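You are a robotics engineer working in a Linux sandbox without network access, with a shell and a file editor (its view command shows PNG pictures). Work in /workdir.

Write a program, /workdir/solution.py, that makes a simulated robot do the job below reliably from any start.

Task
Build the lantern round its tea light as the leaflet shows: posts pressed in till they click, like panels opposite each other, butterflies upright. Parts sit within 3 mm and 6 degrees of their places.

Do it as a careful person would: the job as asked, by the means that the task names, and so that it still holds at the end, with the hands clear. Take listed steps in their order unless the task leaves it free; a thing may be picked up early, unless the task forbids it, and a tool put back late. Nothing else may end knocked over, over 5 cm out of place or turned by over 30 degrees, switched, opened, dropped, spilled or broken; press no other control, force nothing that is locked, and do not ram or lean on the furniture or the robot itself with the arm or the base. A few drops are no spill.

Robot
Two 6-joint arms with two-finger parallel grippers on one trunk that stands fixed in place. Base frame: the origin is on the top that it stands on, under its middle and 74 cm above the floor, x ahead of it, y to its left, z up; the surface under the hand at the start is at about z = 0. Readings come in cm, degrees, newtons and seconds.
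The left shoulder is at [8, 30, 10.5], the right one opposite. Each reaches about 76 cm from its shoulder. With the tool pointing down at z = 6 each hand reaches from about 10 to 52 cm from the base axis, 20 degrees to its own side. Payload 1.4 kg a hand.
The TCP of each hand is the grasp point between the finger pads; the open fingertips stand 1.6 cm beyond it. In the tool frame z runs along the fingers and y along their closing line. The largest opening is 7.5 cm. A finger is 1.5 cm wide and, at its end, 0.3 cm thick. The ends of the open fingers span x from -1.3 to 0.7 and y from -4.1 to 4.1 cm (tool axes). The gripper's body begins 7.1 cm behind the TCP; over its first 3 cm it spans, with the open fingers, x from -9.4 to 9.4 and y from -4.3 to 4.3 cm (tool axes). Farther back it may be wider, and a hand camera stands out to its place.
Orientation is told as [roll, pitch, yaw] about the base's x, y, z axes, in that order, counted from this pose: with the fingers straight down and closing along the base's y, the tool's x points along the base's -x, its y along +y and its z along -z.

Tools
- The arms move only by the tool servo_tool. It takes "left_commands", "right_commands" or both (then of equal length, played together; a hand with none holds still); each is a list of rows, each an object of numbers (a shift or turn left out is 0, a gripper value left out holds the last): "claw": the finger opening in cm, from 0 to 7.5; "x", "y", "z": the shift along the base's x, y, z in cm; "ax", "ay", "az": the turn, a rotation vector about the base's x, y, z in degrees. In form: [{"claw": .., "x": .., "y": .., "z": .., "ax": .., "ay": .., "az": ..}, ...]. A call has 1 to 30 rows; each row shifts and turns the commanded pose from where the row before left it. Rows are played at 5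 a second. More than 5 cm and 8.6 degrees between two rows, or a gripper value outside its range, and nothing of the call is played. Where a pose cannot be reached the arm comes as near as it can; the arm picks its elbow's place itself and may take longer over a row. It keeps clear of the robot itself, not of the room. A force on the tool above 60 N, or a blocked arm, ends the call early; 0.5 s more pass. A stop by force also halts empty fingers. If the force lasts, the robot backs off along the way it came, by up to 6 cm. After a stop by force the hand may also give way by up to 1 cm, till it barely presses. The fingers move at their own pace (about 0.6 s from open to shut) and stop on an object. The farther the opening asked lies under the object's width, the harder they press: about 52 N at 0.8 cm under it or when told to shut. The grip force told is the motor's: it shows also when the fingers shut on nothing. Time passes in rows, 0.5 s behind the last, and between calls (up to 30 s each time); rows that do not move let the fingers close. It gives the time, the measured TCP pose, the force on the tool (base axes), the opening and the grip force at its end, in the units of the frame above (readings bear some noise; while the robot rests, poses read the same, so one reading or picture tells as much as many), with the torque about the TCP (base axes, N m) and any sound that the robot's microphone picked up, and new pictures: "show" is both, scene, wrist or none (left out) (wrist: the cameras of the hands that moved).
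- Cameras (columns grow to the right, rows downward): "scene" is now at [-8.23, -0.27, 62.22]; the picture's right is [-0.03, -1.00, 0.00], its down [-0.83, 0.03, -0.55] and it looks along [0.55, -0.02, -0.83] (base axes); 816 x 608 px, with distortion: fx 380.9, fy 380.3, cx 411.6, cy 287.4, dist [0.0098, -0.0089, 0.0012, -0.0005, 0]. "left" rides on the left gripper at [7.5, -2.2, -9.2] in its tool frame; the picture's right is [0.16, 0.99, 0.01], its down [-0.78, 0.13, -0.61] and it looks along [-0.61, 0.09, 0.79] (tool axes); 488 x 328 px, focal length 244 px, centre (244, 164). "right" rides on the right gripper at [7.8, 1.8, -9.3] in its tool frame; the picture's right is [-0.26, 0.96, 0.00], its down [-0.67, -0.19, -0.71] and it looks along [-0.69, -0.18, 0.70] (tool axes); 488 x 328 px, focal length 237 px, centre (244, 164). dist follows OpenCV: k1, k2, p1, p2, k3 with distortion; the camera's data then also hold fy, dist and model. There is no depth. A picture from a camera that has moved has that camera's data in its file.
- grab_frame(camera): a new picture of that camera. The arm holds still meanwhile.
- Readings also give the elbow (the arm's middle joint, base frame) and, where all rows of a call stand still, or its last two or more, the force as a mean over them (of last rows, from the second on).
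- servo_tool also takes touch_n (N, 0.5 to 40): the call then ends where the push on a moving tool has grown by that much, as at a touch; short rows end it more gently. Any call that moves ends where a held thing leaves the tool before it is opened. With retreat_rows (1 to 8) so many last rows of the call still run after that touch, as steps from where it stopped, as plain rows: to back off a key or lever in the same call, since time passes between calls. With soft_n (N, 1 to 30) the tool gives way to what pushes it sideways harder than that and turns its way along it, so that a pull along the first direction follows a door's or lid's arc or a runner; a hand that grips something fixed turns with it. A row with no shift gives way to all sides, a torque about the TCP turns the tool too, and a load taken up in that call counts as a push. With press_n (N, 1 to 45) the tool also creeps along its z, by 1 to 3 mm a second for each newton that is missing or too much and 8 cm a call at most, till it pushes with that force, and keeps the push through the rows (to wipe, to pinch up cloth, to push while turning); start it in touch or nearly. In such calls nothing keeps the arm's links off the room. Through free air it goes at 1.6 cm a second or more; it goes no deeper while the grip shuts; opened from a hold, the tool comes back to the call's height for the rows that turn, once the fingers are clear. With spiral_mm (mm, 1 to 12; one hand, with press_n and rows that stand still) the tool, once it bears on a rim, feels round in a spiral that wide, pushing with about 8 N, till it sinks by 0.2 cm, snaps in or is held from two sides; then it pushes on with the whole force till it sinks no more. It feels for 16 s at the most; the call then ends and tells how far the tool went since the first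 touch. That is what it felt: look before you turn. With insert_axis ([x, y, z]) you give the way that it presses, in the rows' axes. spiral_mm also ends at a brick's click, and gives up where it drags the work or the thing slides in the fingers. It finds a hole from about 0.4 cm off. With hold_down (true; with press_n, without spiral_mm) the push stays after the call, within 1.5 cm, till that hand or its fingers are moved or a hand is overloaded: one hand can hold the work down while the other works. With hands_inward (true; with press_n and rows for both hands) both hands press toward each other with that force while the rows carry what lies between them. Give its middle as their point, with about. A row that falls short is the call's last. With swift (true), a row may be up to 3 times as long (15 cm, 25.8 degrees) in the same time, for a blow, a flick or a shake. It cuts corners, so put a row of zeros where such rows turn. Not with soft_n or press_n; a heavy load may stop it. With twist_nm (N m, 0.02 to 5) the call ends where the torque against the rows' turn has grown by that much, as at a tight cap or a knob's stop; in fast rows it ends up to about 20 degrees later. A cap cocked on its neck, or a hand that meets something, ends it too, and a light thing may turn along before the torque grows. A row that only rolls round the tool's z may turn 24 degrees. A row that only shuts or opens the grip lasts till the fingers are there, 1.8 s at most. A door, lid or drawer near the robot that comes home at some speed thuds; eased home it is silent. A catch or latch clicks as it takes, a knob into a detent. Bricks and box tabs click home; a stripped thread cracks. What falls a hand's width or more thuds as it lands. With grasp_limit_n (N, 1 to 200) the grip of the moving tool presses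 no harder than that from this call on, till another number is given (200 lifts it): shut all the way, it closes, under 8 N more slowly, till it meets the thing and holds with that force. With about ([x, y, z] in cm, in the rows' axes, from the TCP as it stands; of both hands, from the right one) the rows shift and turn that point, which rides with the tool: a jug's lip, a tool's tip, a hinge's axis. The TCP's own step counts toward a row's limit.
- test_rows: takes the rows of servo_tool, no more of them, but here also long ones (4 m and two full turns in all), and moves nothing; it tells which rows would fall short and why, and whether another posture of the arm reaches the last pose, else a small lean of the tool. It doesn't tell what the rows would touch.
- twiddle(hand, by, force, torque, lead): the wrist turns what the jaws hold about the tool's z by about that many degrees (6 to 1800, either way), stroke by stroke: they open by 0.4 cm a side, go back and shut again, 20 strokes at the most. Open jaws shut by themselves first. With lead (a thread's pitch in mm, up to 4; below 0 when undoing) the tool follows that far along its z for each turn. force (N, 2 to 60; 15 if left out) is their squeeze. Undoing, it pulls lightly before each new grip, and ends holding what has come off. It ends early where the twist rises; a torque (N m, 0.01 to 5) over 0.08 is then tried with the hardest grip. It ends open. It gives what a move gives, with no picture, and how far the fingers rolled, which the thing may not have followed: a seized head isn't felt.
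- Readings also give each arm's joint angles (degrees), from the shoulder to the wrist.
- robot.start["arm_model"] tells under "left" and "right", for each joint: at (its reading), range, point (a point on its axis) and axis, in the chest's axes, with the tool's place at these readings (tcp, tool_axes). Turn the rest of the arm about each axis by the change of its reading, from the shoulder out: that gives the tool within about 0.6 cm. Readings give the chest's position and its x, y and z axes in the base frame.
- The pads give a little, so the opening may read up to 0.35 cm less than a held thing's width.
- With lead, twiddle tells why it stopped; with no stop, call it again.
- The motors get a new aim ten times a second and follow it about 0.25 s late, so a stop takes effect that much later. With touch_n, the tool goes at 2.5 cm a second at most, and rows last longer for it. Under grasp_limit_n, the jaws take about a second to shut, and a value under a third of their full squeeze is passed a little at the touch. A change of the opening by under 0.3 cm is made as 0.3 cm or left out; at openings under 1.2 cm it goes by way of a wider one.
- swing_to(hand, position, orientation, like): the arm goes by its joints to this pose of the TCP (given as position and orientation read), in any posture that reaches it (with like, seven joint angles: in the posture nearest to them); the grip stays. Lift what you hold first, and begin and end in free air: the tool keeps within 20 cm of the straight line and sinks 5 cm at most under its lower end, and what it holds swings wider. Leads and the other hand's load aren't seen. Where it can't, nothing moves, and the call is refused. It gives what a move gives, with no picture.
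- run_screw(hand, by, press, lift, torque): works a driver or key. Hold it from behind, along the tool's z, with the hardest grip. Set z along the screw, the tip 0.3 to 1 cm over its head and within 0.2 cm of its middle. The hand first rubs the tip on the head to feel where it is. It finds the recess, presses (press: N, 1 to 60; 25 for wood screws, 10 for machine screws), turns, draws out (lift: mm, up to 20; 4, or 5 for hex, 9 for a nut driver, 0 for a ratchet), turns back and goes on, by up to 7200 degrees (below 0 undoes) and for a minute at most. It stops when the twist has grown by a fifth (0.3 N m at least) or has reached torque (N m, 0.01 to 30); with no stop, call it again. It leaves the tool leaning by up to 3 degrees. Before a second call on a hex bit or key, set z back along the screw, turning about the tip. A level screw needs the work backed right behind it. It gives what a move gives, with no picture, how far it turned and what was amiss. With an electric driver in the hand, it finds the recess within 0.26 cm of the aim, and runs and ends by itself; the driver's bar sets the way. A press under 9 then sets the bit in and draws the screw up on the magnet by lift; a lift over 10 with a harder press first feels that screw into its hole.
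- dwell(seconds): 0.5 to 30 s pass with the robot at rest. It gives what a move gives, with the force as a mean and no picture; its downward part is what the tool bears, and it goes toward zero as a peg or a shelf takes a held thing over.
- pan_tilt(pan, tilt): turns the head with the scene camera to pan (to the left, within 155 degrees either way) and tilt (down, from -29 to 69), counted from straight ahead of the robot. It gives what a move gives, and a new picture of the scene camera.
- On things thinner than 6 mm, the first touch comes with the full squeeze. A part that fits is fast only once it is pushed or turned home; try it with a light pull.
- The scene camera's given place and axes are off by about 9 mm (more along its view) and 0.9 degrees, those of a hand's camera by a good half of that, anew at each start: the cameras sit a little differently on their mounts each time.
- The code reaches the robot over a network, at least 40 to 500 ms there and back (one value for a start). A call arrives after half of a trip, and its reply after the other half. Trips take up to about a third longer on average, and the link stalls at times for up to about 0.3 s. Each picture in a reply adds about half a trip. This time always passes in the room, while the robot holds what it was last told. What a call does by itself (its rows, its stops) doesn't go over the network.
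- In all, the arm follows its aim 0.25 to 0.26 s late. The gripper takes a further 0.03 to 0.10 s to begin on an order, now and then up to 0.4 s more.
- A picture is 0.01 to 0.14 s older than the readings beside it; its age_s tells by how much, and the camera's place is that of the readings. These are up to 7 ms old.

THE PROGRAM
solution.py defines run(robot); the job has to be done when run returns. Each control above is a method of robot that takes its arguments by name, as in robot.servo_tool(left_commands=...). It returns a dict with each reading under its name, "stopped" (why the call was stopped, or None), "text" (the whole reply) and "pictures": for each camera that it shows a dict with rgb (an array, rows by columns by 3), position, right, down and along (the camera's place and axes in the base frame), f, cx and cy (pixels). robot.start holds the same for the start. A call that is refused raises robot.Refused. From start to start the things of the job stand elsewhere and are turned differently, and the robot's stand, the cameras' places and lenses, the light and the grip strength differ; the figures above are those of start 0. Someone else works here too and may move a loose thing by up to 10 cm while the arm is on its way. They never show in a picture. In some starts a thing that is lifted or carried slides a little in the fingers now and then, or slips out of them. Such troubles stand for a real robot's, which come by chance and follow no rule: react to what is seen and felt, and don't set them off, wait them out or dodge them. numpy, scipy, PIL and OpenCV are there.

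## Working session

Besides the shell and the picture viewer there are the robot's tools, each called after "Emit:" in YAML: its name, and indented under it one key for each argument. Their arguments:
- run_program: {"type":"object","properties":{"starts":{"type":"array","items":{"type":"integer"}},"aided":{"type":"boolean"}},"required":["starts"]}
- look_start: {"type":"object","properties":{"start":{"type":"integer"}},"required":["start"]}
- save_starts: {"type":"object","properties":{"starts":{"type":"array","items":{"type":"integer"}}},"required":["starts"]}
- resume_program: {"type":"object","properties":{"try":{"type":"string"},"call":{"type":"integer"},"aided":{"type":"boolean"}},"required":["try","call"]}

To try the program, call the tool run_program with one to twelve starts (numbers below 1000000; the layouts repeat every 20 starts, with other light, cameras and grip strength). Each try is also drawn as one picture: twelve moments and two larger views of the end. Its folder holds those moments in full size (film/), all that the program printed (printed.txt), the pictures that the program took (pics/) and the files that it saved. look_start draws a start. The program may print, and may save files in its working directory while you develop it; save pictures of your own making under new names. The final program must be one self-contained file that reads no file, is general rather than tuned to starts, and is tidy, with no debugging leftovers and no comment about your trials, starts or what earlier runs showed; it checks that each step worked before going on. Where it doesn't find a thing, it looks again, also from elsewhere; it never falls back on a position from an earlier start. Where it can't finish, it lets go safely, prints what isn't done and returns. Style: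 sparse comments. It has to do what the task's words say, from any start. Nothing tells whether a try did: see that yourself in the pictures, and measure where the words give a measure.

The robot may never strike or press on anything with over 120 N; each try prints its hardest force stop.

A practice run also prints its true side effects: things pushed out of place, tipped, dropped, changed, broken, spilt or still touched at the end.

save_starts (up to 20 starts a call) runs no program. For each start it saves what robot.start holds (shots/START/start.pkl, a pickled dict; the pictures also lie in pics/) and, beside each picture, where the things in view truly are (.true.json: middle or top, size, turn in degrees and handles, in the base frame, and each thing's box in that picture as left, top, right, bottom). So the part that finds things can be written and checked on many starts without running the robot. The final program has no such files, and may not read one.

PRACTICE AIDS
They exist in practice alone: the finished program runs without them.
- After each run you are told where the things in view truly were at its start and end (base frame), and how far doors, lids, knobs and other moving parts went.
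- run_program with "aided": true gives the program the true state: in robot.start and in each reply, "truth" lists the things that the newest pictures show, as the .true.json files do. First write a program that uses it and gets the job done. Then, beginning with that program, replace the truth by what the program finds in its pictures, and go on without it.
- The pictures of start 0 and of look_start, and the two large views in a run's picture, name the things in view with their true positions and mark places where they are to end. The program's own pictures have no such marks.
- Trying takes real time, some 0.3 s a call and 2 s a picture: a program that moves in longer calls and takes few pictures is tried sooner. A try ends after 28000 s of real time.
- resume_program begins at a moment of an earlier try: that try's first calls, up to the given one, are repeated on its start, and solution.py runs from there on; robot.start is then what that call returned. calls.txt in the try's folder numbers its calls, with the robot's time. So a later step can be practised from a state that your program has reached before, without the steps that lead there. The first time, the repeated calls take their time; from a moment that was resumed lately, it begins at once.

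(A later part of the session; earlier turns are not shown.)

```bash
cd /workdir; cat src/kin.py src/view.py src/calib.py src/fit.py
```

```text
import re
from functools import lru_cache
from itertools import islice, product

import cv2
import numpy as np
from scipy.spatial.transform import Rotation

# ---------------------------------------------------------------- geometry

X, Y, Z = np.eye(3)
DOWN = np.diag([-1.0, 1.0, -1.0])
SIDE = {"left": 1, "right": -1}
LOW = np.array([-148.0, -88, 2, -88, 2, -118])
HIGH = np.array([173.0, 118, 175, 88, 178, 118])
LINKS = np.array([[2, 0, 0], [0, 0, 26.4], [-6, 0, 24.5], [0, 0, 7.4], [0, 0, 0], [4.4, 0, 16.63]])


def norm(v):
    return np.linalg.norm(v, axis=-1)


def unit(v):
    v = np.asarray(v, float)
    return v / np.maximum(norm(v), 1e-12)[..., None]


def wrap(a, period=360.0):
    return (a + period / 2) % period - period / 2


def rot(v):
    return cv2.Rodrigues(np.radians(np.asarray(v, float)))[0]


def rotvec(R):
    return Rotation.from_matrix(R).as_rotvec(degrees=True)


def pose(R, p):
    T = np.eye(4)
    T[:3, :3], T[:3, 3] = R, p
    return T


def shift(p):
    return pose(np.eye(3), p)


def upright(p, yaw):
    return pose(rot(Z * yaw), p)


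def inv(T):
    return pose(T[:3, :3].T, -T[:3, :3].T @ T[:3, 3])


def apply(T, points):
    return np.asarray(points, float) @ T[:3, :3].T + T[:3, 3]


def nudge(T, d):
    return pose(rot(d[3:6]) @ T[:3, :3], T[:3, 3] + d[:3])


def gap(A, B):
    """The shift and turn that nudge B to A."""
    return np.r_[A[:3, 3] - B[:3, 3], rotvec(A[:3, :3] @ B[:3, :3].T)]


def heading(T):
    return np.degrees(np.arctan2(T[1, 0], T[0, 0]))


def tool_pose(p, yaw=0.0, lean=0.0, roll=0.0):
    return pose(rot(Z * yaw) @ rot(-Y * lean) @ rot(X * roll) @ DOWN, p)


def chain(side, q):
    """Joint places, joint axes and the tool's pose."""
    axes = (-side * Z, Y, Y, Y, -side * X, -side * Z)
    R, p = np.eye(3), np.array([6.0, 30.0 * side, 10.5])
    places, turns = [], []
    for axis, angle, link in zip(axes, q - np.array([0, 0, 0, 0, 90, 0]), LINKS):
        places.append(p)
        turns.append(R @ axis)
        R = R @ rot(axis * angle)
        p = p + R @ link
    return np.array(places), np.array(turns), pose(R, p)


def forward(side, q):
    return chain(side, q)[2]


def jacobian(side, q):
    places, turns, T = chain(side, q)
    return np.vstack([np.radians(np.cross(turns, T[:3, 3] - places)).T, turns.T])


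def inverse(side, T):
    """Joint angles with the elbow up, or None beyond the arm's length."""
    w = apply(T, -LINKS[5]) - [6.0, 30.0 * side, 10.5]
    swing = np.degrees(np.arctan2(w[1], w[0]))
    R = rot(-Z * swing) @ T[:3, :3]
    pitch = np.degrees(np.arctan2(R[0, 2], R[2, 2])) % 360
    R = rot(-Y * pitch) @ R
    tilt = np.degrees(np.arctan2(-R[1, 2], R[2, 2]))
    roll = np.degrees(np.arctan2(-R[0, 1], R[0, 0]))
    out = np.hypot(w[0], w[1]) - 2 - 7.4 * np.sin(np.radians(pitch))
    up = w[2] - 7.4 * np.cos(np.radians(pitch))
    upper, fore = norm(LINKS[1]), norm(LINKS[2])
    c = (out ** 2 + up ** 2 - upper ** 2 - fore ** 2) / (2 * upper * fore)
    if abs(c) > 0.985:
        return None
    bend = np.arccos(c)
    shoulder = np.degrees(np.arctan2(out, up) - np.arctan2(fore * np.sin(bend), upper + fore * c))
    elbow = np.degrees(bend + np.arctan2(6, 24.5))
    return np.array([-side * swing, shoulder, elbow, pitch - shoulder - elbow, 90 - side * tilt, -side * roll])


def joint_room(q):
    return -99.0 if q is None else float(np.minimum(q - LOW, HIGH - q).min())


# ---------------------------------------------------------------- pictures


def blur(image, sigma):
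    return cv2.GaussianBlur(image, (0, 0), sigma)


def grow(mask, pixels):
    kernel = cv2.getStructuringElement(cv2.MORPH_ELLIPSE, (2 * abs(pixels) + 1,) * 2)
    return (cv2.dilate if pixels > 0 else cv2.erode)(mask.astype(np.uint8), kernel) > 0


def sample(image, uv):
    flat = np.nan_to_num(uv.reshape(-1, 2)).astype(np.float32)
    n = len(flat)
    flat = np.vstack([flat, np.zeros((-n % 256 + 256, 2), np.float32)]).reshape(-1, 256, 2)
    out = cv2.remap(image, flat, None, cv2.INTER_LINEAR, borderMode=cv2.BORDER_REPLICATE)
    return out.reshape((-1,) + image.shape[2:])[:n].reshape(uv.shape[:-1] + image.shape[2:])


class View:
    """A picture with its camera's pose T (axes: right, down, along)."""

    def __init__(self, picture):
        self.rgb = np.ascontiguousarray(picture["rgb"])
        self.h, self.w = self.rgb.shape[:2]
        self.f = picture["f"]
        self.K = np.array([[self.f, 0, picture["cx"] - 0.5],
                           [0, picture.get("fy", self.f), picture["cy"] - 0.5], [0, 0, 1]])
        self.dist = np.array(picture.get("dist", np.zeros(5)), float)
        u, _, vt = np.linalg.svd(np.array([picture[k] for k in ("right", "down", "along")]).T)
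        self.told = pose(u @ vt, picture["position"])
        self.T = self.tool = self.told
        self.located = True
        self.log = np.log(self.rgb.astype(np.float32) + 10)
        soft = blur(self.log, 0.8)
        self.colour = blur(self.rgb.astype(np.float32), 0.6)
        self.pale = self.colour @ np.float32([0.55, 0, 0.45])
        self.blue = self.colour @ np.float32([0, 0, 1])
        self.wood = self.colour @ np.float32([1, -0.3, -0.7])
        self.teal = self.colour @ np.float32([-1.3, 0.5, 0.5])
        self.purple = self.colour @ np.float32([0.35, -1.15, 0.65])
        self.dyed = np.maximum(self.teal, self.purple)
        self.hand = np.zeros((self.h, self.w), np.float32)
        self.light = soft.mean(2)
        self.tint = np.dstack([soft[..., 1] - soft[..., 0], soft[..., 1] - soft[..., 2]])
        self.grey = -100 * norm(self.tint)

    @property
    def eye(self):
        return self.T[:3, 3]

    def project(self, points):
        c = (points - self.eye) @ self.T[:3, :3]
        xy = c[..., :2] / np.maximum(c[..., 2:], 0.1)
        if self.dist.any():
            k1, k2, p1, p2, k3 = self.dist
            x, y = np.clip(xy[..., 0], -2, 2), np.clip(xy[..., 1], -2, 2)
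            r = np.minimum(x * x + y * y, 3)
            xy = xy * (1 + r * (k1 + r * (k2 + r * k3)))[..., None] + np.stack(
                [2 * p1 * x * y + p2 * (r + 2 * x * x), p1 * (r + 2 * y * y) + 2 * p2 * x * y], -1)
        return xy * self.K[[0, 1], [0, 1]] + self.K[:2, 2]

    def bearings(self, uv):
        uv = np.asarray(uv, float)
        xy = cv2.undistortPoints(uv.reshape(-1, 1, 2), self.K, self.dist).reshape(uv.shape)
        return unit(np.concatenate([xy, np.ones_like(xy[..., :1])], -1))

    def on_level(self, uv, z):
        d = self.bearings(uv) @ self.T[:3, :3].T
        return self.eye + d * (z - self.eye[2]) / np.minimum(d[..., 2:], -1e-3)

    def inside(self, uv, margin=2):
        return ((uv >= margin) & (uv <= np.array([self.w, self.h]) - 1 - margin)).all(-1)

    def cover(self, boxes):
        """Blanks out what the boxes hide."""
        for T, half in boxes:
            corners = np.clip(self.project(apply(T, block(0, half))), -9999, 9999)
            cv2.fillConvexPoly(self.hand, cv2.convexHull(corners.round().astype(np.int32)), 1)

    def shows(self, points):
        uv = self.project(points)
        clear = (sample(self.hand, uv) < 0.5) | (apply(inv(self.tool), points)[..., 0] > 0.6)
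        return clear & self.inside(uv, 3) & ((points - self.eye) @ self.T[:3, 2] > 1)


def commonest(tints):
    counts, ea, eb = np.histogram2d(*tints.T, bins=100, range=[[-1.5, 1.5]] * 2)
    i, j = np.unravel_index(np.argmax(blur(counts, 1.0)), counts.shape)
    return np.array([ea[i], eb[j]]) + 0.015


PITCH = 2.0


class Grid:
    """The lines of the cutting mat in one picture; they tell where its camera truly is."""

    def __init__(self, view):
        self.view = view
        self.rays = self.normals = np.zeros((0, 3))
        view.mat = np.zeros((view.h, view.w), bool)
        tint = blur(view.tint, 1.2)
        v, u = np.mgrid[0:view.h:4, 0:view.w:4]
        ground = view.on_level(np.dstack([u, v]), 0.0)
        green = (norm(ground - [25, 0, 0]) < 32) & (tint[v, u, 0] > 0.08) & (tint[v, u, 0] < 0.95)
        green &= view.light[v, u] > np.log(62)
        if green.sum() < 100:
            return
        view.mat_tint = commonest(tint[v, u][green])
        view.mat = norm(tint - view.mat_tint) < 0.09 + 0.1 * view.mat_tint[0]
        g = blur(view.log.mean(2), 0.9)
        gx, gy, xx, yy, xy = (cv2.Sobel(g, cv2.CV_32F, *o) / s for o, s in
                              (((1, 0), 8), ((0, 1), 8), ((2, 0), 4), ((0, 2), 4), ((1, 1), 4)))
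        angle = 0.5 * np.arctan2(-2 * blur(xy, 1.5), blur(yy - xx, 1.5))
        nx, ny = np.cos(angle), np.sin(angle)
        curve = -(xx * nx * nx + 2 * xy * nx * ny + yy * ny * ny)
        step = (gx * nx + gy * ny) / np.maximum(curve, 1e-6)
        ridge = grow(view.mat, -2) & (curve > 0.003) & (curve < 0.09) & (np.abs(step) < 0.55)
        ridge[:2], ridge[-2:], ridge[:, :2], ridge[:, -2:] = False, False, False, False
        if ridge.sum() < 150:
            return
        strength = np.hypot(2 * blur(xy, 1.5), blur(yy - xx, 1.5)) * curve
        v, u = np.nonzero(ridge & (strength > np.percentile(strength[ridge], 35)))
        n = np.stack([nx[v, u], ny[v, u]], 1)
        uv = np.stack([u, v], 1) + n * step[v, u, None]
        self.rays = view.bearings(uv)
        self.normals = unit(np.cross(self.rays, view.bearings(uv + n[:, ::-1] * [1, -1])))

    def level(self, R):
        """Turns the camera's axes R (in the mat's frame) till the lines run along x and y."""
        for width in (0.15, 0.12, 0.1, 0.08, 0.06, 0.05, 0.05, 0.05):
            n = self.normals @ R.T
            along = np.eye(3)[np.argmin(np.abs(n[:, :2]), 1)]
            r = (n * along).sum(1)
            w = np.exp(-0.5 * (r / width) ** 2) * (self.rays @ R[2] < -0.4)
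            J = np.cross(n, along)
            R = rot(np.degrees(np.linalg.solve((J.T * w) @ J + np.eye(3), -1.5 * (J.T * w) @ r))) @ R
        return R

    def crossings(self, T):
        d = self.rays @ T[:3, :3].T
        keep = d[:, 2] < -0.35
        d, n = d[keep], self.normals[keep] @ T[:3, :3].T
        axis = np.argmax(np.abs(n[:, :2]), 1)
        keep = np.abs(n[:, :2]).min(1) < 0.25 * np.abs(n[:, :2]).max(1)
        d, axis = d[keep], axis[keep]
        far = -T[2, 3] / d[:, 2]
        return d, axis, far, T[axis, 3] + far * d[np.arange(len(d)), axis]

    def lock(self, T, stretch, turns=(0.0,)):
        """The height, heading and phase near T at which the lines fall in step."""
        best = (-1.0, T)
        scales = np.exp(np.arange(-stretch, stretch, 0.006))
        for turn in turns:
            R = rot(Z * turn) @ T[:3, :3]
            d, axis, _, u = self.crossings(pose(R, [0, 0, T[2, 3]]))
            every = max(1, len(u) // 2000)
            d, axis, u = d[::every], axis[::every], u[::every]
            waves = np.exp(2j * np.pi / PITCH * np.outer(scales, u)) * d[:, 2] ** 2
            sums = np.stack([waves[:, axis == k].sum(1) for k in (0, 1)], 1)
            k = np.argmax(np.abs(sums).sum(1))
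            if np.abs(sums[k]).sum() > best[0]:
                xy = T[:2, 3] + wrap(-np.angle(sums[k]) * PITCH / (2 * np.pi) - T[:2, 3], PITCH)
                best = (np.abs(sums[k]).sum(), pose(R, np.r_[xy, T[2, 3] * scales[k]]))
        return best[1]

    def refine(self, T):
        """The pose that puts the lines on the lattice, its information and the share that fits."""
        for width in (2.5, 2.0, 1.5, 1.2, 1.0, 0.8, 0.6, 0.5, 0.5):
            d, axis, far, u = self.crossings(T)
            m = np.eye(3)[axis]
            m[:, 2] = -d[np.arange(len(d)), axis] / d[:, 2]
            pixels = self.view.f / (far * norm(m))
            r = wrap(u, PITCH) * pixels
            J = np.hstack([m, np.radians(far[:, None] * np.cross(d, m))]) * pixels[:, None]
            w = np.exp(-0.5 * (r / np.minimum(width, 0.17 * PITCH * pixels)) ** 2) * (PITCH * pixels > 5)
            H = (J.T * w) @ J
            T = nudge(T, np.linalg.solve(H + np.eye(6), -(J.T * w) @ r))
        wide = PITCH * pixels > 5
        hits = (np.abs(r) < 0.6) - 1.2 / (PITCH * pixels)
        share = min(hits[wide & (axis == k)].sum() / ((wide & (axis == k)).sum() + 60) for k in (0, 1))
        return T, H, share

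    def locate(self, T):
        """The camera's pose in the mat's frame, begun from T, with its information; or None."""
        if len(self.rays) < 100:
            return None
        found = self.refine(self.lock(T, 0.04))
        if found[2] < 0.6:
            levelled = pose(self.level(T[:3, :3]), T[:3, 3])
            other = self.refine(self.lock(levelled, 0.16, (-1.2, -0.6, 0, 0.6, 1.2)))
            found = max(found, self.refine(other[0]), key=lambda f: f[2])
        found[0][:2, 3] = T[:2, 3] + wrap(found[0][:2, 3] - T[:2, 3], PITCH)
        return found if found[2] > 0.35 else None

    def heading(self):
        n = self.normals @ self.view.T[:3, :3].T
        return np.degrees(np.angle(np.exp(4j * np.arctan2(n[:, 1], n[:, 0])).sum())) / 4


# ---------------------------------------------------------------- where an arm truly is


def read_pose(reply, hand):
    R = Rotation.from_euler("xyz", reply[hand + "_orientation"], degrees=True).as_matrix()
    return pose(R @ DOWN, reply[hand + "_position"])


def carry(arm):
    """How a small shift and turn look from a point that lies arm away."""
    A = np.eye(6)
    A[:3, 3:] = np.radians(np.cross(np.eye(3), arm)).T
    return A


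def finger_edges(opening):
    edges = []
    for s in (1, -1):
        tip, knee, root, nail, heel, back = np.array(
            [[0.51, 0.28, 1.53], [0.587, 0.734, -1.24], [0.59, 2.313, -5], [0.51, 0, 1.53],
             [-0.85, 0.02, 1.14], [-4.46, 0.21, -3]]) * [1, s, 1] + Y * s * opening / 2
        edges += [[tip, knee, tip + Y * s], [knee, root, knee + Y * s], [nail, tip, tip + Z]]
        edges += [[heel, back, heel - Y * s]] * (opening > 2.5)
    return np.array(edges)


def hand_mask(view, opening):
    mask = np.zeros((view.h, view.w), np.uint8)
    blade = np.array([[0.55, 0, 1.6], [0.55, 0.3, 1.6], [-0.5, 0, 1.6], [0.6, 0.75, -1.2], [-7.5, 0.4, -7], [0.6, 0, -7]])
    heel = np.array([[0.6, 0.75, -1.2], [0.6, 2.4, -5], [0.7, 2.7, -7.2], [0.6, 0, -7], [0.6, 0, -1.2]])
    parts = [part * [1, s, 1] + Y * s * opening / 2 for part in (blade, heel) for s in (1, -1)]
    for part in parts + [[[0.9, y, z] for y in (-6.5, 6.5) for z in (-6.7, -12)]]:
        cv2.fillConvexPoly(mask, cv2.convexHull(view.project(apply(view.tool, part)).round().astype(np.int32)), 1)
    return grow(mask, 2).astype(np.float32)


class Calibration:
    """Joint offsets, camera mount, stand and wrist sag, filtered from the hand camera's true poses."""

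    SPREAD = np.r_[1.5, 0.6, 0.7, 3, 3, 3, [0.6] * 3, [0.4] * 3, 2.5, 2.5, 1, 0.3, 0.6, 1.5, 0.012, 0.012]
    SLOP = np.array([0.1, 0.05, 0.05, 0.1, 0.1, 0.08])

    def __init__(self, side, mount):
        self.side, self.told_mount = side, mount
        self.x = np.r_[np.zeros(16), -0.9, 0, 0.035, 0.05]
        self.P = np.diag(self.SPREAD ** 2)
        self.play, self.backlash = np.zeros(6), np.array([0.14, 0.05, 0.03, 0.03, 0.08, 0.08])
        self.local = np.zeros((3, 6))
        self.fixes = 0

    @property
    def mount(self):
        return nudge(self.told_mount, self.x[6:12])

    @property
    def stand(self):
        return pose(rot(self.x[15:18]), self.x[12:15])

    def see_fingers(self, view, opening):
        """Learns the camera's mount from the fingers' outline; tells whether it was seen."""
        kept, view.T = view.T, np.eye(4)
        grey = view.colour.mean(2)
        x = self.x[6:12].copy()

        def edges(m):
            return apply(inv(nudge(self.told_mount, m)), finger_edges(opening))

        rough = Sight(view, edges, blur(np.minimum(grey, 115), 2.0))
        rough.lay(x)
        steps = np.mgrid[-10:11, -10:11, -10:11].reshape(3, -1).T * 0.17
        uv = view.project(rough.points(x)[::2] - (steps @ self.told_mount[:3, :3])[:, None])
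        x[:3] += steps[np.argmax(rough.slopes(uv, rough.normal[::2]).sum(1))]
        fit = Fit([Sight(view, lambda m: edges(np.r_[m, x[3:]]), grey)], x[:3], [1] * 3, (4, 2))
        fit = Fit([Sight(view, edges, grey)], np.r_[fit.x, x[3:]], [1] * 6, (2, 1.5, 1.5))
        view.T = kept
        if fit.share < 0.7:
            return False
        gain = self.P[:, 6:12] @ np.linalg.inv(self.P[6:12, 6:12] + 4 * fit.cover + np.eye(6) * 0.03 ** 2)
        self.x += gain @ (fit.x - self.x[6:12])
        self.P -= gain @ self.P[6:12]
        return True

    def moved(self, dq):
        self.play = np.clip(self.play - dq, -self.backlash, self.backlash)

    def learn_backlash(self, q, surprise):
        flank = self.play / self.backlash
        if norm(q - self.local[0]) < 6:
            crossed = flank - self.local[2]
            trace("play", crossed, surprise, self.backlash)
            self.backlash = np.clip(self.backlash + crossed * np.clip(surprise, -0.4, 0.4) / 12, 0.01, 0.3)
            self.play = flank * self.backlash

    def levers(self, q):
        places, turns, T = chain(self.side, q)
        return (turns * np.cross(apply(T, [-3, 0, -11]) - places, -Z)).sum(1)[3:5]

    def offsets(self, q, local=True):
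        d = self.x[:6] + self.play
        d[3:5] += self.x[18:] * self.levers(q)
        return d + local * self.local[1] * np.exp(-(norm(q - self.local[0]) / 40) ** 2)

    def tool(self, q, local=True):
        return self.stand @ forward(self.side, q + self.offsets(q, local))

    def joints(self, T):
        q = inverse(self.side, inv(self.stand) @ T)
        return None if q is None else q - self.offsets(q - self.x[:6])

    def camera(self, q):
        """The camera's pose and how it changes with the unknowns."""
        tool = self.tool(q, False)
        T = tool @ self.mount
        J = np.zeros((6, 20))
        J[:, :6] = (carry(T[:3, 3] - tool[:3, 3]) @ np.kron(np.eye(2), self.stand[:3, :3])
                    @ jacobian(self.side, q + self.offsets(q, False)))
        J[:, 6:12] = np.kron(np.eye(2), tool[:3, :3])
        J[:, 12:18] = carry(T[:3, 3] - self.x[12:15])
        J[:, 18:] = J[:, 3:5] * self.levers(q)
        return T, J

    def place(self, view, q, mat, landmark=None):
        """Gives the view its true pose and learns from it; tells whether the grid was read."""
        T, J = self.camera(q)
        slop = (J[:, :6] * self.SLOP ** 2) @ J[:, :6].T + np.eye(6) * 0.025 ** 2
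        view.T = T
        grid, found = Grid(view), None
        leans = [(0, 0)] + [(a, b) for a in (-4, 4) for b in (-4, 4)] * (self.fixes < 3)
        for a, b in leans:
            found = grid.locate(inv(mat) @ nudge(T, np.r_[0, 0, 0, a, b, 0]))
            if found is not None:
                break
        view.located = False
        if found is not None:
            turn = np.kron(np.eye(2), mat[:3, :3])
            seen, noise = mat @ found[0], turn @ np.linalg.inv(found[1] + np.eye(6)) @ turn.T
            view.T, view.tool = seen, seen @ inv(self.mount)
            cells = landmark(view) if landmark else np.zeros(3)
            if cells is not None:
                seen = shift(cells) @ seen
                e = gap(seen, T)
                view.located = e @ np.linalg.solve(J @ self.P @ J.T + slop + noise, e) < 150
        if view.located:
            before = self.x.copy()
            doubt = max(1.0, e @ np.linalg.solve(J @ self.P @ J.T + slop + noise, e) / 10) ** 2
            doubt *= 1 if norm(q - self.local[0]) > 10 else 30
            for _ in range(3):
                gain = self.P @ J.T @ np.linalg.inv(J @ self.P @ J.T + doubt * (slop + noise))
                self.x = before + gain @ (gap(seen, T) + J @ (self.x - before))
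                T, J = self.camera(q)
            keep = np.eye(20) - gain @ J
            self.P = keep @ self.P @ keep.T + doubt * gain @ (slop + noise) @ gain.T
            T = nudge(T, slop @ np.linalg.solve(slop + noise, gap(seen, T)))
            true = inverse(self.side, inv(self.stand) @ T @ inv(self.mount))
            if true is not None:
                self.learn_backlash(q, true - q - self.offsets(q))
                self.local = np.array([q, true - q - self.offsets(q, False), self.play / self.backlash])
            self.fixes += 1
        view.tool = self.tool(q)
        view.T = view.tool @ self.mount
        return view.located


# ---------------------------------------------------------------- fitting edge models

CORNERS = np.array([[1.0, 1, 0], [-1, 1, 0], [-1, -1, 0], [1, -1, 0]])


def outline(points, sign=1):
    """Edges round a face, each as: one end, the other end, a point on its brighter side."""
    a = np.asarray(points, float)
    b = np.roll(a, -1, 0)
    return np.stack([a, b, (a + b) / 2 + sign * 0.1 * unit(a.mean(0) - (a + b) / 2)], 1)


def circle(radius, z, count=16):
    a = np.arange(count) * 2 * np.pi / count
    return np.stack([radius * np.cos(a), radius * np.sin(a), np.full(count, z)], 1)


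def behind(eye, points, boxes):
    """Which points a box (its pose, its half sizes) hides from the eye."""
    hidden = np.zeros(len(points), bool)
    for T, half in boxes:
        e, p = apply(inv(T), eye), apply(inv(T), points)
        d = np.where(np.abs(p - e) < 1e-9, 1e-9, p - e)
        a, b = (-np.asarray(half) - e) / d, (np.asarray(half) - e) / d
        enter, leave = np.minimum(a, b).max(1), np.maximum(a, b).min(1)
        hidden |= (enter < leave) & (enter < 0.998) & (leave > 0)
    return hidden


class Sight:
    """The edges of a model (a function of its parameters) as one view should show them."""

    def __init__(self, view, edges, image, boxes=None, contrast=6.0):
        self.view, self.edges, self.image = view, edges, image
        self.boxes, self.contrast = boxes, contrast

    def points(self, x):
        edges = self.edges(x)[self.edge]
        return edges[:, 0] + self.along[:, None] * (edges[:, 1] - edges[:, 0])

    def lay(self, x):
        view = self.view
        ends = view.project(self.edges(x))
        counts = np.clip(np.round(norm(ends[:, 1] - ends[:, 0]) / 2.0 - 0.5), 1, 40).astype(int)
        self.edge = np.repeat(np.arange(len(ends)), counts)
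        self.along = np.concatenate([(np.arange(n) + 1) / (n + 1) for n in counts])
        normal = unit(ends[:, 1] - ends[:, 0])[:, ::-1] * [1, -1]
        normal *= np.where(((ends[:, 2] - ends[:, 0]) * normal).sum(1) < 0, -1, 1)[:, None]
        points = self.points(x)
        uv = view.project(points)
        keep = view.shows(points)
        if self.boxes:
            keep &= ~behind(view.eye, points, self.boxes(x))
        self.edge, self.along, self.uv = self.edge[keep], self.along[keep], uv[keep]
        self.normal = normal[self.edge]

    def slopes(self, uv, normal):
        d = sample(self.image, uv + 0.7 * normal) - sample(self.image, uv - 0.7 * normal)
        return d if self.image.ndim == 2 else norm(d)

    def support(self, x):
        s = self.slopes(self.view.project(self.points(x)), self.normal)
        return s / (np.abs(s) + 2 * self.contrast)

    def match(self, x, reach):
        self.lay(x)
        steps = np.arange(-np.ceil(2 * reach) - 1, np.ceil(2 * reach) + 2) / 2
        normal = self.normal[:, None]
        s = self.slopes(self.uv[:, None] + steps[:, None] * normal, normal)
        before, here, after = s[:, :-2], s[:, 1:-1], s[:, 2:]
        peaks = (here >= before) & (here > after) & (here > self.contrast)
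        score = peaks * np.sqrt(np.abs(here)) * np.exp(-0.5 * (steps[1:-1] / reach) ** 2)
        at = np.arange(len(s)), np.argmax(score, 1)
        fine = 0.25 * (after - before)[at] / np.maximum((2 * here - before - after)[at], 1e-6)
        self.found = self.uv + (steps[1:-1][at[1]] + np.clip(fine, -0.5, 0.5))[:, None] * self.normal
        self.weight = peaks[at] * np.abs(here[at]) / (np.abs(here[at]) + self.contrast)

    def misses(self, x):
        return ((self.view.project(self.points(x)) - self.found) * self.normal).sum(1)


class Fit:
    """Draws a model's edges onto those in the pictures; x is held to its start by the given spread."""

    def __init__(self, sights, x, spread, reaches=(5, 3, 2, 1.5), prior=None):
        x = np.array(x, float)
        prior = x.copy() if prior is None else np.asarray(prior, float)
        n = len(x)
        hold = np.r_[spread, [0.4] * len(sights)] ** -2.0
        bleed = np.zeros(len(sights))
        for reach in reaches:
            rows, misses = [], []
            for k, s in enumerate(sights):
                s.match(x, reach)
                r = s.misses(x)
                J = np.zeros((len(r), len(hold)))
                for i in range(n):
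                    J[:, i] = (s.misses(x + 1e-3 * np.eye(n)[i]) - r) / 1e-3
                J[:, n + k] = s.image.ndim == 2
                rows.append(J)
                misses.append(r)
            J, r0 = np.vstack(rows), np.concatenate(misses)
            weight = np.concatenate([s.weight for s in sights])
            step = np.r_[np.zeros(n), bleed]
            for width in (0.8, 0.6, 0.45, 0.35):
                r = r0 + J @ step
                w = 3 * weight / (1 + (r / (width * reach)) ** 2) ** 2
                H = (J.T * w) @ J + np.diag(hold)
                step -= np.linalg.solve(H, (J.T * w) @ r + hold * (step + np.r_[x - prior, 0 * bleed]))
            x, bleed = x + step[:n], step[n:]
        good = (weight > 0) & (np.abs(r0 + J @ step) < 0.8)
        for s, part in zip(sights, np.split(good, np.cumsum([len(m) for m in misses]))):
            s.good = part
        self.x, self.cover = x, np.linalg.inv(H)[:n, :n]
        self.count, self.share = int(good.sum()), good.sum() / (len(good) + 3)


def silhouette(eye, corners):
    """The edges that bound a convex body as the eye sees it, each with the body's middle as third point."""
    middle = corners.mean(0)
    rays = (corners - eye) @ np.linalg.svd([middle - eye])[2].T
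    ring = corners[cv2.convexHull(np.float32(rays[:, 1:] / rays[:, :1]), returnPoints=False).ravel()]
    return np.stack([ring, np.roll(ring, -1, 0), np.broadcast_to(middle, ring.shape)], 1)


def block(middle, half):
    return np.array(list(product((-1, 1), repeat=3))) * half + middle
```

```bash
cd /workdir; cat seg.sh; cat v1.py; for s in 17 5; do echo == $s; grep -nE "DROPPED|TROUBLE|DONE|Trace" runs/022_start$s/out.txt; done
```

```text
#!/bin/bash
# seg.sh run from to [exclude-pattern]
awk "/^view $2 /{p=1} /^view $3 /{p=0} p" runs/$1/out.txt | grep -v "^play${4:+\\|$4}" | sed -E 's/ +/ /g; s/\[ /[/g' | cut -c1-130 | awk '/^view/{printf "\n%s%s%s ",$2,substr($3,1,1),($4=="True"?"":"?");next} {printf "%s; ",$0}'; echo
from lib import *
# usage: v1.py rundir i j k ... : montage of logged views with the models drawn in
def draw(o,k=1.6):
    v=mk(o);segs=[]
    cls={c.__name__:c for c in (Leaflet,Lantern,Rack,Post,TeaLight,Roof)}
    for c,n,T,kk,w in o['things']:
        t=Panel(T,kk,n.split()[-2]) if 'Panel' in c else cls[c.replace('Lying','')](T,kk)
        if 'Lying' in c: t=t.fallen()
        for f,e in t.edges(apply(inv(T),v.eye)/kk):
            e=apply(T,e*kk)
            segs+=[s[:2] for s in e if ((s[:2]-v.eye)@v.T[:3,2]>1).all()]
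    return crop(v,(v.w/2,v.h/2),v.w/2,v.h/2,k*488/v.w,segs)
if __name__=='__main__':
    L=pickle.load(open(f'runs/{sys.argv[1]}/log.pkl','rb'))
    ims=[cv2.resize(draw(L[int(i)]),(640,430)) for i in sys.argv[2:]]
    for im,i in zip(ims,sys.argv[2:]): cv2.putText(im,i,(5,25),0,0.9,(0,255,255),2)
    while len(ims)%2 and len(ims)>1: ims.append(ims[0]*0)
    cv2.imwrite('v/a.png',np.vstack([np.hstack(ims[i:i+2]) for i in range(0,len(ims),2)]))
== 17
52:DONE tea light 80.3
101:DONE post 172.9
112:DROPPED post [21.35  5.64 11.89]
113:TROUBLE test drop
173:DONE post 351.7
215:DONE post 423.9
252:DONE post 499.6
260:DROPPED teal panel [30.55 16.41 12.  ]
261:TROUBLE test drop
273:TROUBLE no hand camera can get a view
276:TROUBLE no hand camera can get a view
279:TROUBLE no hand camera can get a view
282:TROUBLE no hand camera can get a view
285:TROUBLE no hand camera can get a view
288:TROUBLE no hand camera can get a view
291:TROUBLE no hand camera can get a view
294:TROUBLE no hand camera can get a view
== 5
43:TROUBLE the fingers did not close on the tea light
66:DROPPED tea light [ 24.39 -10.78   7.98]
67:TROUBLE test drop
80:TROUBLE the tea light is not in its place
153:TROUBLE the tea light is not to be found
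204:TROUBLE the tea light is not to be found
255:TROUBLE the tea light is not to be found
306:TROUBLE the tea light is not to be found
357:TROUBLE the tea light is not to be found
403:TROUBLE the tea light is no longer where it was
```

```bash
cd /workdir; sed -n 255,280p runs/022_start17/out.txt | grep -v ^play | cut -c1-170; echo; sed -n 20,125p runs/022_start5/out.txt | grep -v ^play | cut -c1-170
```

```text
PLAN teal panel 2.72 left [-0.42  0.   -1.83] 22.0
view 72 left True 524.5
spot teal panel 0.32 0.88 92 [-0.1   0.03 -0.   -0.09 -0.87  0.18]
view 73 left True 532.6
at [-0.01  0.02  0.   -0.    0.48 -0.23]
DROPPED teal panel [30.55 16.41 12.  ]
TROUBLE test drop
view 74 left True 554.4
spot teal panel 0.45 0.19 14 [ 1.54 -0.36  0.   -0.21 -2.45  3.99]
view 75 left True 556.9
spot teal panel 0.44 0.25 18 [-0.03 -0.46  0.   -0.    0.18  5.28]
view 76 left True 560.7
spot teal panel 0.47 0.25 19 [ 0.02 -0.18  0.    0.09  0.94  0.42]
view 77 left True 565.8
spot teal panel 0.41 0.15 14 [1.32 0.37 0.   0.35 4.35 5.19]
view 78 scene True 
candidates fallen teal panel [(0.44, 4.0, 36.0), (0.36, -2.0, 27.0), (0.35, 46.0, 23.0), (0.35, 23.0, -19.0)]
TROUBLE no hand camera can get a view
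view 79 scene True 
candidates fallen teal panel [(0.44, 4.0, 36.0), (0.36, -2.0, 27.0), (0.36, 14.0, -26.0), (0.36, 23.0, -19.0)]
TROUBLE no hand camera can get a view
view 80 scene True 
candidates fallen teal panel [(0.44, 4.0, 36.0), (0.35, -2.0, 28.0), (0.35, 23.0, -19.0), (0.35, 14.0, -26.0)]
TROUBLE no hand camera can get a view
view 81 scene True 

view 9 right True 36.4
spot tea light 0.78 0.95 60 [ 0.1   0.1   0.24 -0.   -0.    0.  ]
view 10 right True 44.4
spot tea light 0.78 0.95 60 [ 0.11  0.08  0.21  0.    0.   -0.  ]
PLAN tea light 5.76 right [0.44 0.   0.57] -16.0
view 11 right True 55.1
spot tea light 0.74 0.94 78 [-0.    0.03  0.06 -0.   -0.   -0.  ]
stereo 0.97 0.52 [ 0.01 -0.03 -0.07] [ 0.01 -0.03 -0.07 -0.   -0.   -0.  ]
STOP None out of reach, approached as far as the arm can: row 2 (row 2: the arm would meet the robot's body; short by 0.3 cm and 2.0 degrees)
right joints allow a turn about the to
STOP None out of reach, approached as far as the arm can: row 2 (row 2: the arm would meet the robot's body; short by 0.9 cm and 4.0 degrees)
right joints allow a turn about the to
view 12 right True 66.2
STOP None out of reach, approached as far as the arm can: row 2 (row 2: the arm would meet the robot's body; short by 0.4 cm and 1.0 degrees)
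right joints allow a turn about the to
STOP None out of reach, approached as far as the arm can: row 1 (row 1: the arm would meet the robot's body; short by 0.5 cm and 1.0 degrees)
right joints allow a turn about the to
STOP None out of reach, approached as far as the arm can: row 1 (row 1: the arm would meet the robot's body; short by 0.6 cm and 1.0 degrees)
right joints allow a turn about the to
at [ 0.52 -0.04 -0.08 -0.91 -1.42 -0.22]
STOP None out of reach, approached as far as the arm can: row 1 (row 1: the arm would meet the robot's body; short by 0.8 cm and 1.0 degrees)
right joints allow a turn about the to
TROUBLE the fingers did not close on the tea light
STOP None out of reach, approached as far as the arm can: row 1 (row 1: the arm would meet the robot's body; short by 0.8 cm and 1.0 degrees)
right joints allow a turn about the to
STOP None out of reach, approached as far as the arm can: row 1 (row 1: the arm would meet the robot's body; short by 0.8 cm and 1.0 degrees)
right joints allow a turn about the to
STOP None out of reach, approached as far as the arm can: row 1 (row 1: the arm would meet the robot's body; short by 0.8 cm and 1.0 degrees)
right joints allow a turn about the to
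STOP None out of reach, approached as far as the arm can: row 1 (row 1: the arm would meet the robot's body; short by 0.9 cm and 1.0 degrees)
right joints allow a turn about the to
STOP None out of reach, approached as far as the arm can: row 1 (row 1: the arm would meet the robot's body; short by 0.9 cm and 1.0 degrees)
right joints allow a turn about the to
STOP None out of reach, approached as far as the arm can: row 1 (row 1: the arm would meet the robot's body; short by 0.9 cm and 1.0 degrees)
right joints allow a turn about the to
view 13 scene True 
candidates tea light [(0.73, 15.0, -30.0), (0.49, 11.0, -34.0)]
view 14 right True 104.4
spot tea light 0.77 0.95 60 [ 0.11  0.09  0.25  0.    0.   -0.  ]
PLAN tea light 6.0 right [0.44 0.   0.57] -16.0
view 15 right True 115.6
spot tea light 0.74 0.9 75 [ 0.01  0.01  0.03 -0.    0.   -0.  ]
stereo 0.94 0.53 [ 0.   -0.01 -0.02] [-0.   -0.01 -0.02 -0.    0.   -0.  ]
view 16 right True 118.7
at [ 0.04 -0.03  0.06 -0.19 -0.39 -0.38]
DROPPED tea light [ 24.39 -10.78   7.98]
TROUBLE test drop
view 17 right True 135.9
track True 0.98 184 [-0.   -0.    0.    0.01]
SEATED tea light None 0.72 60 [-0.17 -0.59  0.5   0.   -0.   -0.01]
view 18 right True 139.5
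track True 0.97 213 [-0.01  0.01 -0.    0.02]
SEATED tea light 40 0.47 57 [-0.   -0.35  0.11  0.    0.    0.53]
view 19 right True 144.7
track True 0.99 215 [ 0.02 -0.01  0.   -0.05]
SEATED tea light -40 0.43 40 [-0.08 -0.21  0.    0.   -0.    0.08]
view 20 right True 148.2
track True 0.99 215 [-0.01 -0.01 -0.   -0.04]
SEATED tea light 0 0.54 52 [-0.26 -0.3   0.16  0.   -0.    0.07]
TROUBLE the tea light is not in its place
view 21 right True 151.8
spot tea light 0.39 0.95 57 [-0.22 -0.26 -0.32 -0.    0.   -0.  ]
view 22 right True 154.1
spot tea light 0.4 0.93 54 [-0.22 -0.26 -0.31 -0.    0.    0.  ]
view 23 right True 157.6
spot tea light 0.38 0.95 56 [ 0.   -0.4  -0.15 -0.   -0.   -0.  ]
view 24 right True 162.6
spot tea light 0.42 0.88 53 [-0.36 -0.06 -0.2  -0.    0.   -0.  ]
view 25 scene True 
candidates tea light [(0.68, 29.0, -19.0), (0.52, 24.0, -31.0), (0.51, 17.0, -15.0), (0.5, 23.0, -36.0)]
view 26 right True 166.9
spot tea light 0.8 0.94 47 [ 0.3  -1.02 -0.49 -0.   -0.   -0.  ]
view 27 right True 171.2
spot tea light 0.83 0.94 44 [ 0.21 -0.84 -0.46  0.   -0.   -0.  ]
view 28 scene True 
candidates tea light [(0.81, 29.0, -19.0), (0.51, 17.0, -15.0), (0.5, 23.0, -36.0), (0.47, 15.0, -23.0)]
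view 29 right True 180.5
spot tea light 0.79 0.94 44 [ 0.49 -0.44 -0.47 -0.   -0.   -0.  ]
view 30 right True 184.6
spot tea light 0.82 0.93 43 [ 0.38 -0.25 -0.43  0.   -0.   -0.  ]
view 31 right True 188.5
candidates tea light [(0.8, 29.0, -20.0), (0.5, 17.0, -15.0), (0.44, 13.0, 20.0), (0.43, 23.0, -17.0)]
view 32 right True 191.9
spot tea light 0.8 0.94 44 [ 0.5  -0.04 -0.49 -0.    0.   -0.  ]
view 33 right True 196.0
spot tea light 0.82 0.94 44 [ 0.38  0.15 -0.43  0.   -0.   -0.  ]
view 34 right True 199.6
candidates tea light [(0.76, 28.0, -20.0), (0.55, 17.0, -16.0), (0.53, 23.0, -37.0), (0.48, 21.0, -17.0)]
view 35 right True 203.2
spot tea light 0.8 0.93 41 [ 1.01  0.27 -0.26 -0.   -0.   -0.  ]
view 36 right True 207.3
spot tea light 0.82 0.93 42 [ 0.96  0.54 -0.44  0.   -0.    0.  ]
view 37 right True 212.5
spot tea light 0.52 0.21 10 [0.75 0.34 0.15 0.   0.   0.  ]
view 38 right True 216.9
spot tea light 0.51 0.19 9 [0.31 0.62 0.19 0.   0.   0.  ]
view 39 right True 220.6
candidates tea light [(0.82, 29.0, -20.0), (0.35, 30.0, -27.0), (0.33, 29.0, -37.0), (0.3, 34.0, 2.0)]
view 40 right True 224.4
spot tea light 0.8 0.93 43 [ 0.27  0.14 -0.44  0.   -0.   -0.  ]
view 41 right True 228.5
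spot tea light 0.82 0.94 44 [ 0.2   0.35 -0.46 -0.   -0.   -0.  ]
landmark [ 1.99 -0.01  0.  ] 0.98 195
```

```bash
cd /workdir; python3 v1.py 022_start5 26 27; cp v/a.png v/b.png; python3 v1.py 022_start17 74 76 77 78; python3 -c "
import cv2,numpy as np
cv2.imwrite('v/a.png',np.vstack([cv2.imread('v/b.png'),cv2.imread('v/a.png')]))"
```

```text
(no output)
```

View /workdir/v/a.png

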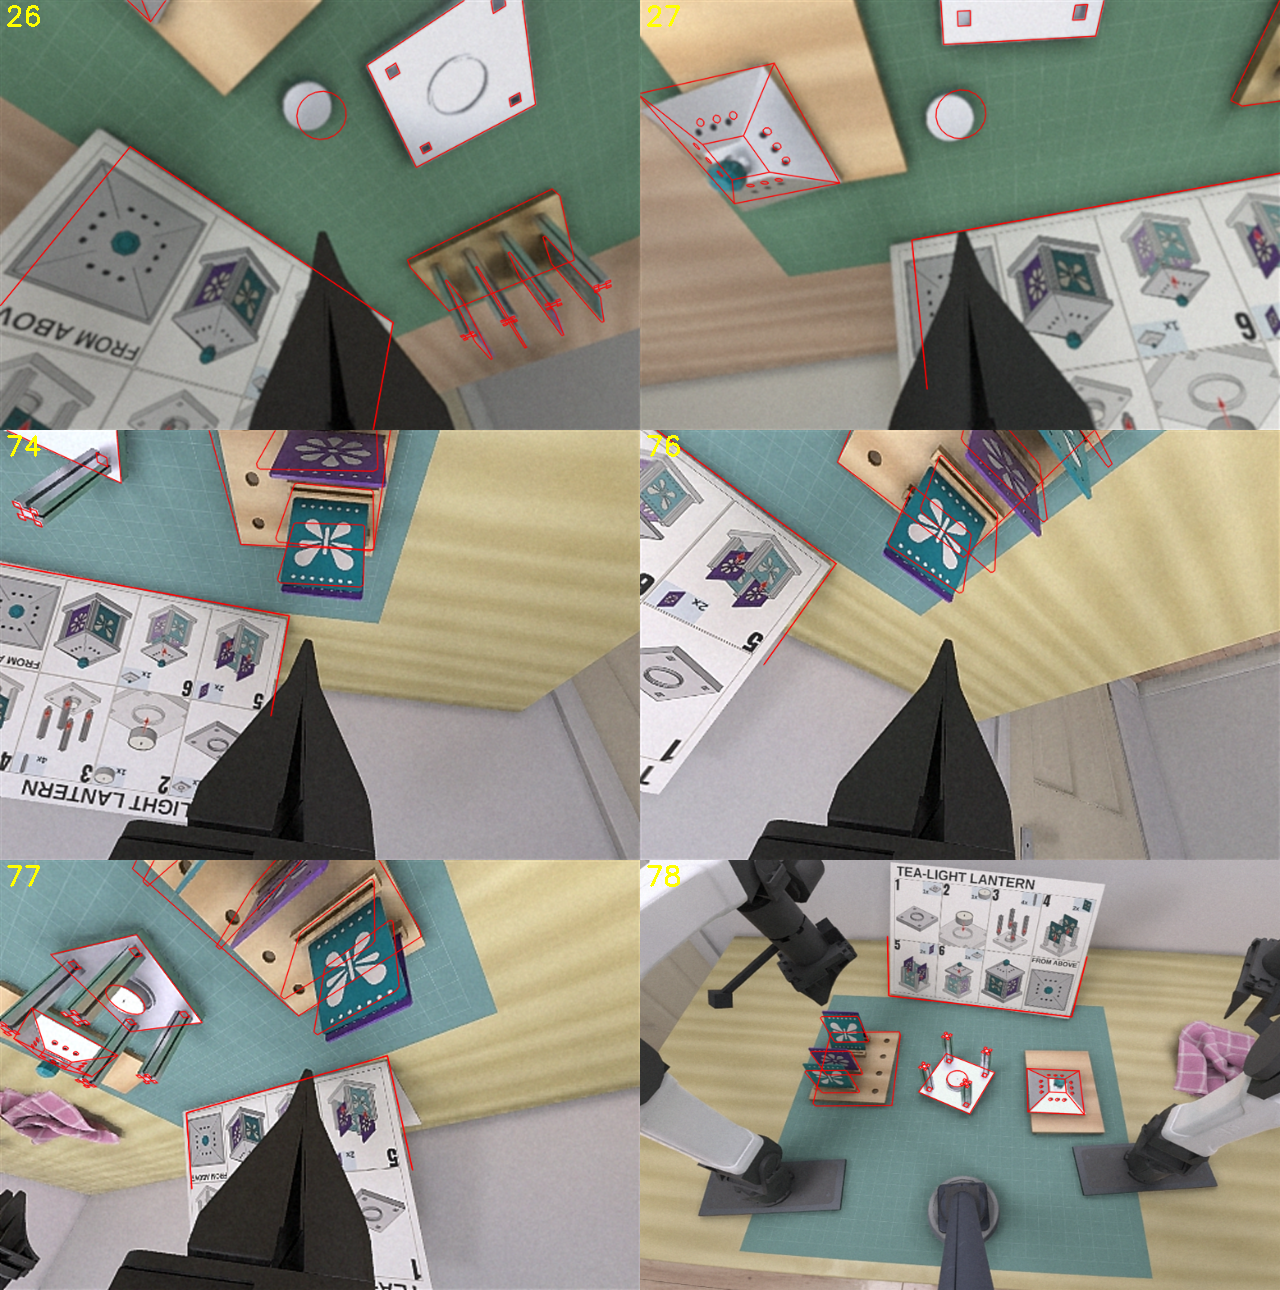

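```bash
cd /workdir; grep -l "left the tool" runs/*/out.txt; for f in $(grep -l "left the tool" runs/*/out.txt); do echo == $f; grep -v ^play $f | grep -B6 -A4 -m1 "left the tool" | cut -c1-150; done; grep -l "left the tool" runs/*/calls.txt; grep -c "slipped out" runs/*/out.txt | grep -v ":0"
```

```text
runs/017_start1/out.txt
runs/020_start67/out.txt
runs/022_start12/out.txt
== runs/017_start1/out.txt
right_joint angles: [24.2, -6.7, 0.0, 100.0, 84.8, 83.0, -39.6]
right_elbow: [5.01, -30.4, 36.71]
right joints allow a turn about the tool's z of: [170.0, -80.0]
chest position: [-0.01, -0.0, 10.48]
chest axes: [[1.0, 0.0, 0.0], [0.0, 1.0, 0.0], [0.0, 0.0, 1.0]]
head pan, tilt: [1.4, 59.3]
stopped in row 5 (right hand): the held thing left the tool; the commanded pose is now the measured one
TROUBLE the right arm was stopped on its way
view 134 scene True 
candidates roof [(0.68, 26.0, -26.0)]
view 135 right True 1063.9
== runs/020_start67/out.txt
PLAN post 1.82 right [-0.37  0.   -2.58] 15.0
view 19 right True 104.5
flanks 0.8 55
spot post 0.47 0.57 23 [ 0.2  -0.25 -0.   -0.   -0.   -1.91]
view 20 right True 110.9
at [-0.03  0.01  0.11  0.12 -0.38  0.03]
STOP stopped in row 6 (right hand): the held thing left the tool; the commanded pose is now the measured one None
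TROUBLE the right arm was stopped on its way
view 21 right True 133.1
spot post 0.22 0.3 14 [-0.83 -0.95  0.   -0.    0.   81.7 ]
spot post 0.81 0.9 27 [ 0.02 -0.02  0.    0.   -0.    0.25]
== runs/022_start12/out.txt
stereo 0.9 0.41 [ 0.01  0.02 -0.07] [ 0.01  0.01 -0.09  0.82  0.02  0.15]
view 129 right True 1102.6
spot fallen teal panel 0.76 0.93 242 [ 0.    0.01 -0.03  0.46  0.24 -0.02]
stereo 0.91 0.58 [ 0. -0.  0.] [ 0.   -0.01  0.01 -0.04 -0.    0.02]
view 130 right True 1109.4
at [-0.04 -0.03 -0.06 -0.41  0.41  0.04]
STOP stopped in row 5 (right hand): the held thing left the tool; the commanded pose is now the measured one None
TROUBLE the fallen teal panel did not come up
view 131 right True 1130.6
view 132 right True 1153.3
view 133 scene True 
```

```bash
cd /workdir; grep -h TROUBLE runs/01[5-8]_*/out.txt runs/020_*/out.txt | sort | uniq -c; grep -c "^STOP" runs/01[5-8]_*/out.txt runs/02*/out.txt | grep -v ":0"; cat s1.py; cat ed.py
```

```text
      2 TROUBLE a pose is out of the right arm's reach
      6 TROUBLE no arm can bring the tea light to its place
      7 TROUBLE no post is to be found
      1 TROUBLE the fingers did not close on the purple panel
      3 TROUBLE the lantern is no longer where it was
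      1 TROUBLE the purple panel does not go in
      2 TROUBLE the right arm was stopped on its way
      3 TROUBLE the tea light is no longer where it was
      1 TROUBLE the tea light is not in its place
      1 TROUBLE the teal panel does not go in
runs/017_start1/out.txt:3
runs/020_start67/out.txt:1
runs/022_start12/out.txt:31
runs/022_start5/out.txt:12
import sys,glob,re
# per-step summary of a batch
for d in sorted(glob.glob(f'runs/{sys.argv[1]}_*')):
    o=[];t0=0;dips=0;v=0;pl='';sl=[]
    for l in open(d+'/out.txt'):
        if l.startswith('view'): v=l.split()[1]
        if l.startswith('DIP'): dips+=1
        if l.startswith('PLAN'): pl=('L' if 'left' in l else 'R')+str(round(float(l.split()[-1])))
        if l.startswith('slide') and abs(float(l.split()[1]))>0.27: sl.append(l.split()[1])
        if l.startswith('gauge'):
            g=[float(x) for x in re.findall(r'-?\d+\.?\d*',l)]
            if g[0]>=0.6 and (max(map(abs,g[2:5]))>0.3 or abs(g[6])>3): sl.append(f'g{v}:{g[2]:.1f},{g[4]:.1f},{g[6]:.0f}')
        if l.startswith('DONE'):
            t=float(l.split()[-1]);o.append(f"{l.split()[1][:4]}@{v} {pl} {t-t0:.0f}s/{dips}"+(' '+' '.join(sl[:4]) if sl else ''));t0=t;dips=0;sl=[]
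        if l.startswith(('TROUBLE','STOP','Trace','OFFER')): o.append(f'!!{v}:'+l.strip()[:70])
    print(d[5:],' | '.join(o))
def sub(path,*pairs):
    path='/workdir/src/'+path+'.py';s=open(path).read()
    for a,b in pairs:
        assert s.count(a)==1,(path,a,s.count(a))
        s=s.replace(a,b)
    open(path,'w').write(s)

def swap(path,a,b,new):
    path='/workdir/src/'+path+'.py';s=open(path).read()
    i=s.index(a);j=s.index(b,i) if b else len(s)
    open(path,'w').write(s[:i]+new+s[j:])
```

```bash
cd /workdir; grep -nE "DROPPED|TROUBLE|DONE|Trace|OFFER|^STOP" runs/022_start12/out.txt | cut -c1-150 | uniq -f1 -c | head -60; grep -v ^play runs/017_start1/out.txt | grep -B28 -m1 "left the tool" | cut -c1-150 | grep -vE "^(left|right)_|chest|head"
```

```text
      1 29:DROPPED tea light [ 29.19 -10.34   6.11]
      1 30:TROUBLE test drop
      1 43:TROUBLE the tea light is not in its place
      1 101:DONE tea light 160.0
      1 139:DONE post 226.0
      1 150:DROPPED post [ 23.85 -12.23  14.29]
      1 151:TROUBLE test drop
      1 184:OFFER right -1 0 [34.  4. 17.] 70
      1 241:TROUBLE the post did not click
      1 256:DONE post 527.3
      1 313:DONE post 676.3
      1 365:DONE post 764.1
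      1 373:DROPPED teal panel [25.81  0.49 11.9 ]
      1 374:TROUBLE test drop
      1 406:OFFER right -1 -10 [18. 12. 17.] 50
      1 407:TROUBLE a pose is out of the left arm's reach
      1 424:STOP None out of reach, approached as far as the arm can: row 2 (row 2: the arm would meet the robot's body; short by 0.3 cm and 1.0 degrees)
      2 426:STOP None out of reach, approached as far as the arm can: row 1 (row 1: the arm would meet the robot's body; short by 0.7 cm and 2.0 degrees)
      4 430:STOP None out of reach, approached as far as the arm can: row 1 (row 1: the arm would meet the robot's body; short by 0.8 cm and 2.0 degrees)
      1 438:STOP None out of reach, approached as far as the arm can: row 1 (row 1: the arm would meet the robot's body; short by 0.7 cm and 2.0 degrees)
      6 440:STOP None out of reach, approached as far as the arm can: row 1 (row 1: the arm would meet the robot's body; short by 0.8 cm and 2.0 degrees)
      1 452:STOP None out of reach, approached as far as the arm can: row 1 (row 1: the arm would meet the robot's body; short by 1.5 cm and 2.0 degrees)
      1 454:STOP None out of reach, approached as far as the arm can: row 1 (row 1: the arm would meet the robot's body; short by 0.9 cm and 2.0 degrees)
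      1 458:STOP None out of reach, approached as far as the arm can: row 1 (row 1: the arm would meet the robot's body; short by 0.7 cm and 2.0 degrees)
      1 460:STOP None out of reach, approached as far as the arm can: row 1 (row 1: the arm would meet the robot's body; short by 0.9 cm and 2.0 degrees)
      4 462:STOP None out of reach, approached as far as the arm can: row 1 (row 1: the arm would meet the robot's body; short by 0.8 cm and 2.0 degrees)
      1 470:STOP None out of reach, approached as far as the arm can: row 1 (row 1: the arm would meet the robot's body; short by 0.9 cm and 2.0 degrees)
      2 472:STOP None out of reach, approached as far as the arm can: row 1 (row 1: the arm would meet the robot's body; short by 0.8 cm and 2.0 degrees)
      1 476:STOP None out of reach, approached as far as the arm can: row 1 (row 1: the arm would meet the robot's body; short by 0.9 cm and 2.0 degrees)
      1 478:STOP None out of reach, approached as far as the arm can: row 1 (row 1: the arm would meet the robot's body; short by 0.8 cm and 2.0 degrees)
      1 480:STOP None out of reach, approached as far as the arm can: row 1 (row 1: the arm would meet the robot's body; short by 0.9 cm and 2.0 degrees)
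      2 482:STOP None out of reach, approached as far as the arm can: row 1 (row 1: the arm would meet the robot's body; short by 0.8 cm and 2.0 degrees)
      1 487:TROUBLE the fingers did not close on the fallen teal panel
      1 504:STOP stopped in row 5 (right hand): the held thing left the tool; the commanded pose is now the measured one None
      1 505:TROUBLE the fallen teal panel did not come up
      1 525:OFFER right 1 0 [18.  4. 17.] 70
      1 562:DONE teal panel 1353.0
      1 599:DONE teal panel 1421.7
      1 607:DROPPED purple panel [24.63 -8.07 19.25]
      1 608:TROUBLE test drop
      2 628:TROUBLE the fallen purple panel lies where it cannot be picked up
      1 690:TROUBLE the fallen purple panel is not to be found
      3 706:TROUBLE the fallen purple panel lies where it cannot be picked up
      1 795:TROUBLE the fallen purple panel is not to be found
      1 812:TROUBLE the fallen purple panel lies where it cannot be picked up
view 131 right True 1032.5
spot roof 0.58 0.96 358 [ 0.03  0.01 -0.03 -0.1   0.08 -0.07]
view 132 right True 1041.5
at [-0.03  0.01  0.02  0.11  0.55  0.05]
view 133 right True 1055.2
track True 0.76 116 [ 0.09 -0.07  0.   -0.05]
gauge 0.95 339 [ 0.02  0.02 -0.01 -0.37 -0.39  0.  ]
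STOP t: 1057.7
right joints allow a turn about the tool's z of: [170.0, -80.0]
stopped in row 5 (right hand): the held thing left the tool; the commanded pose is now the measured one
```

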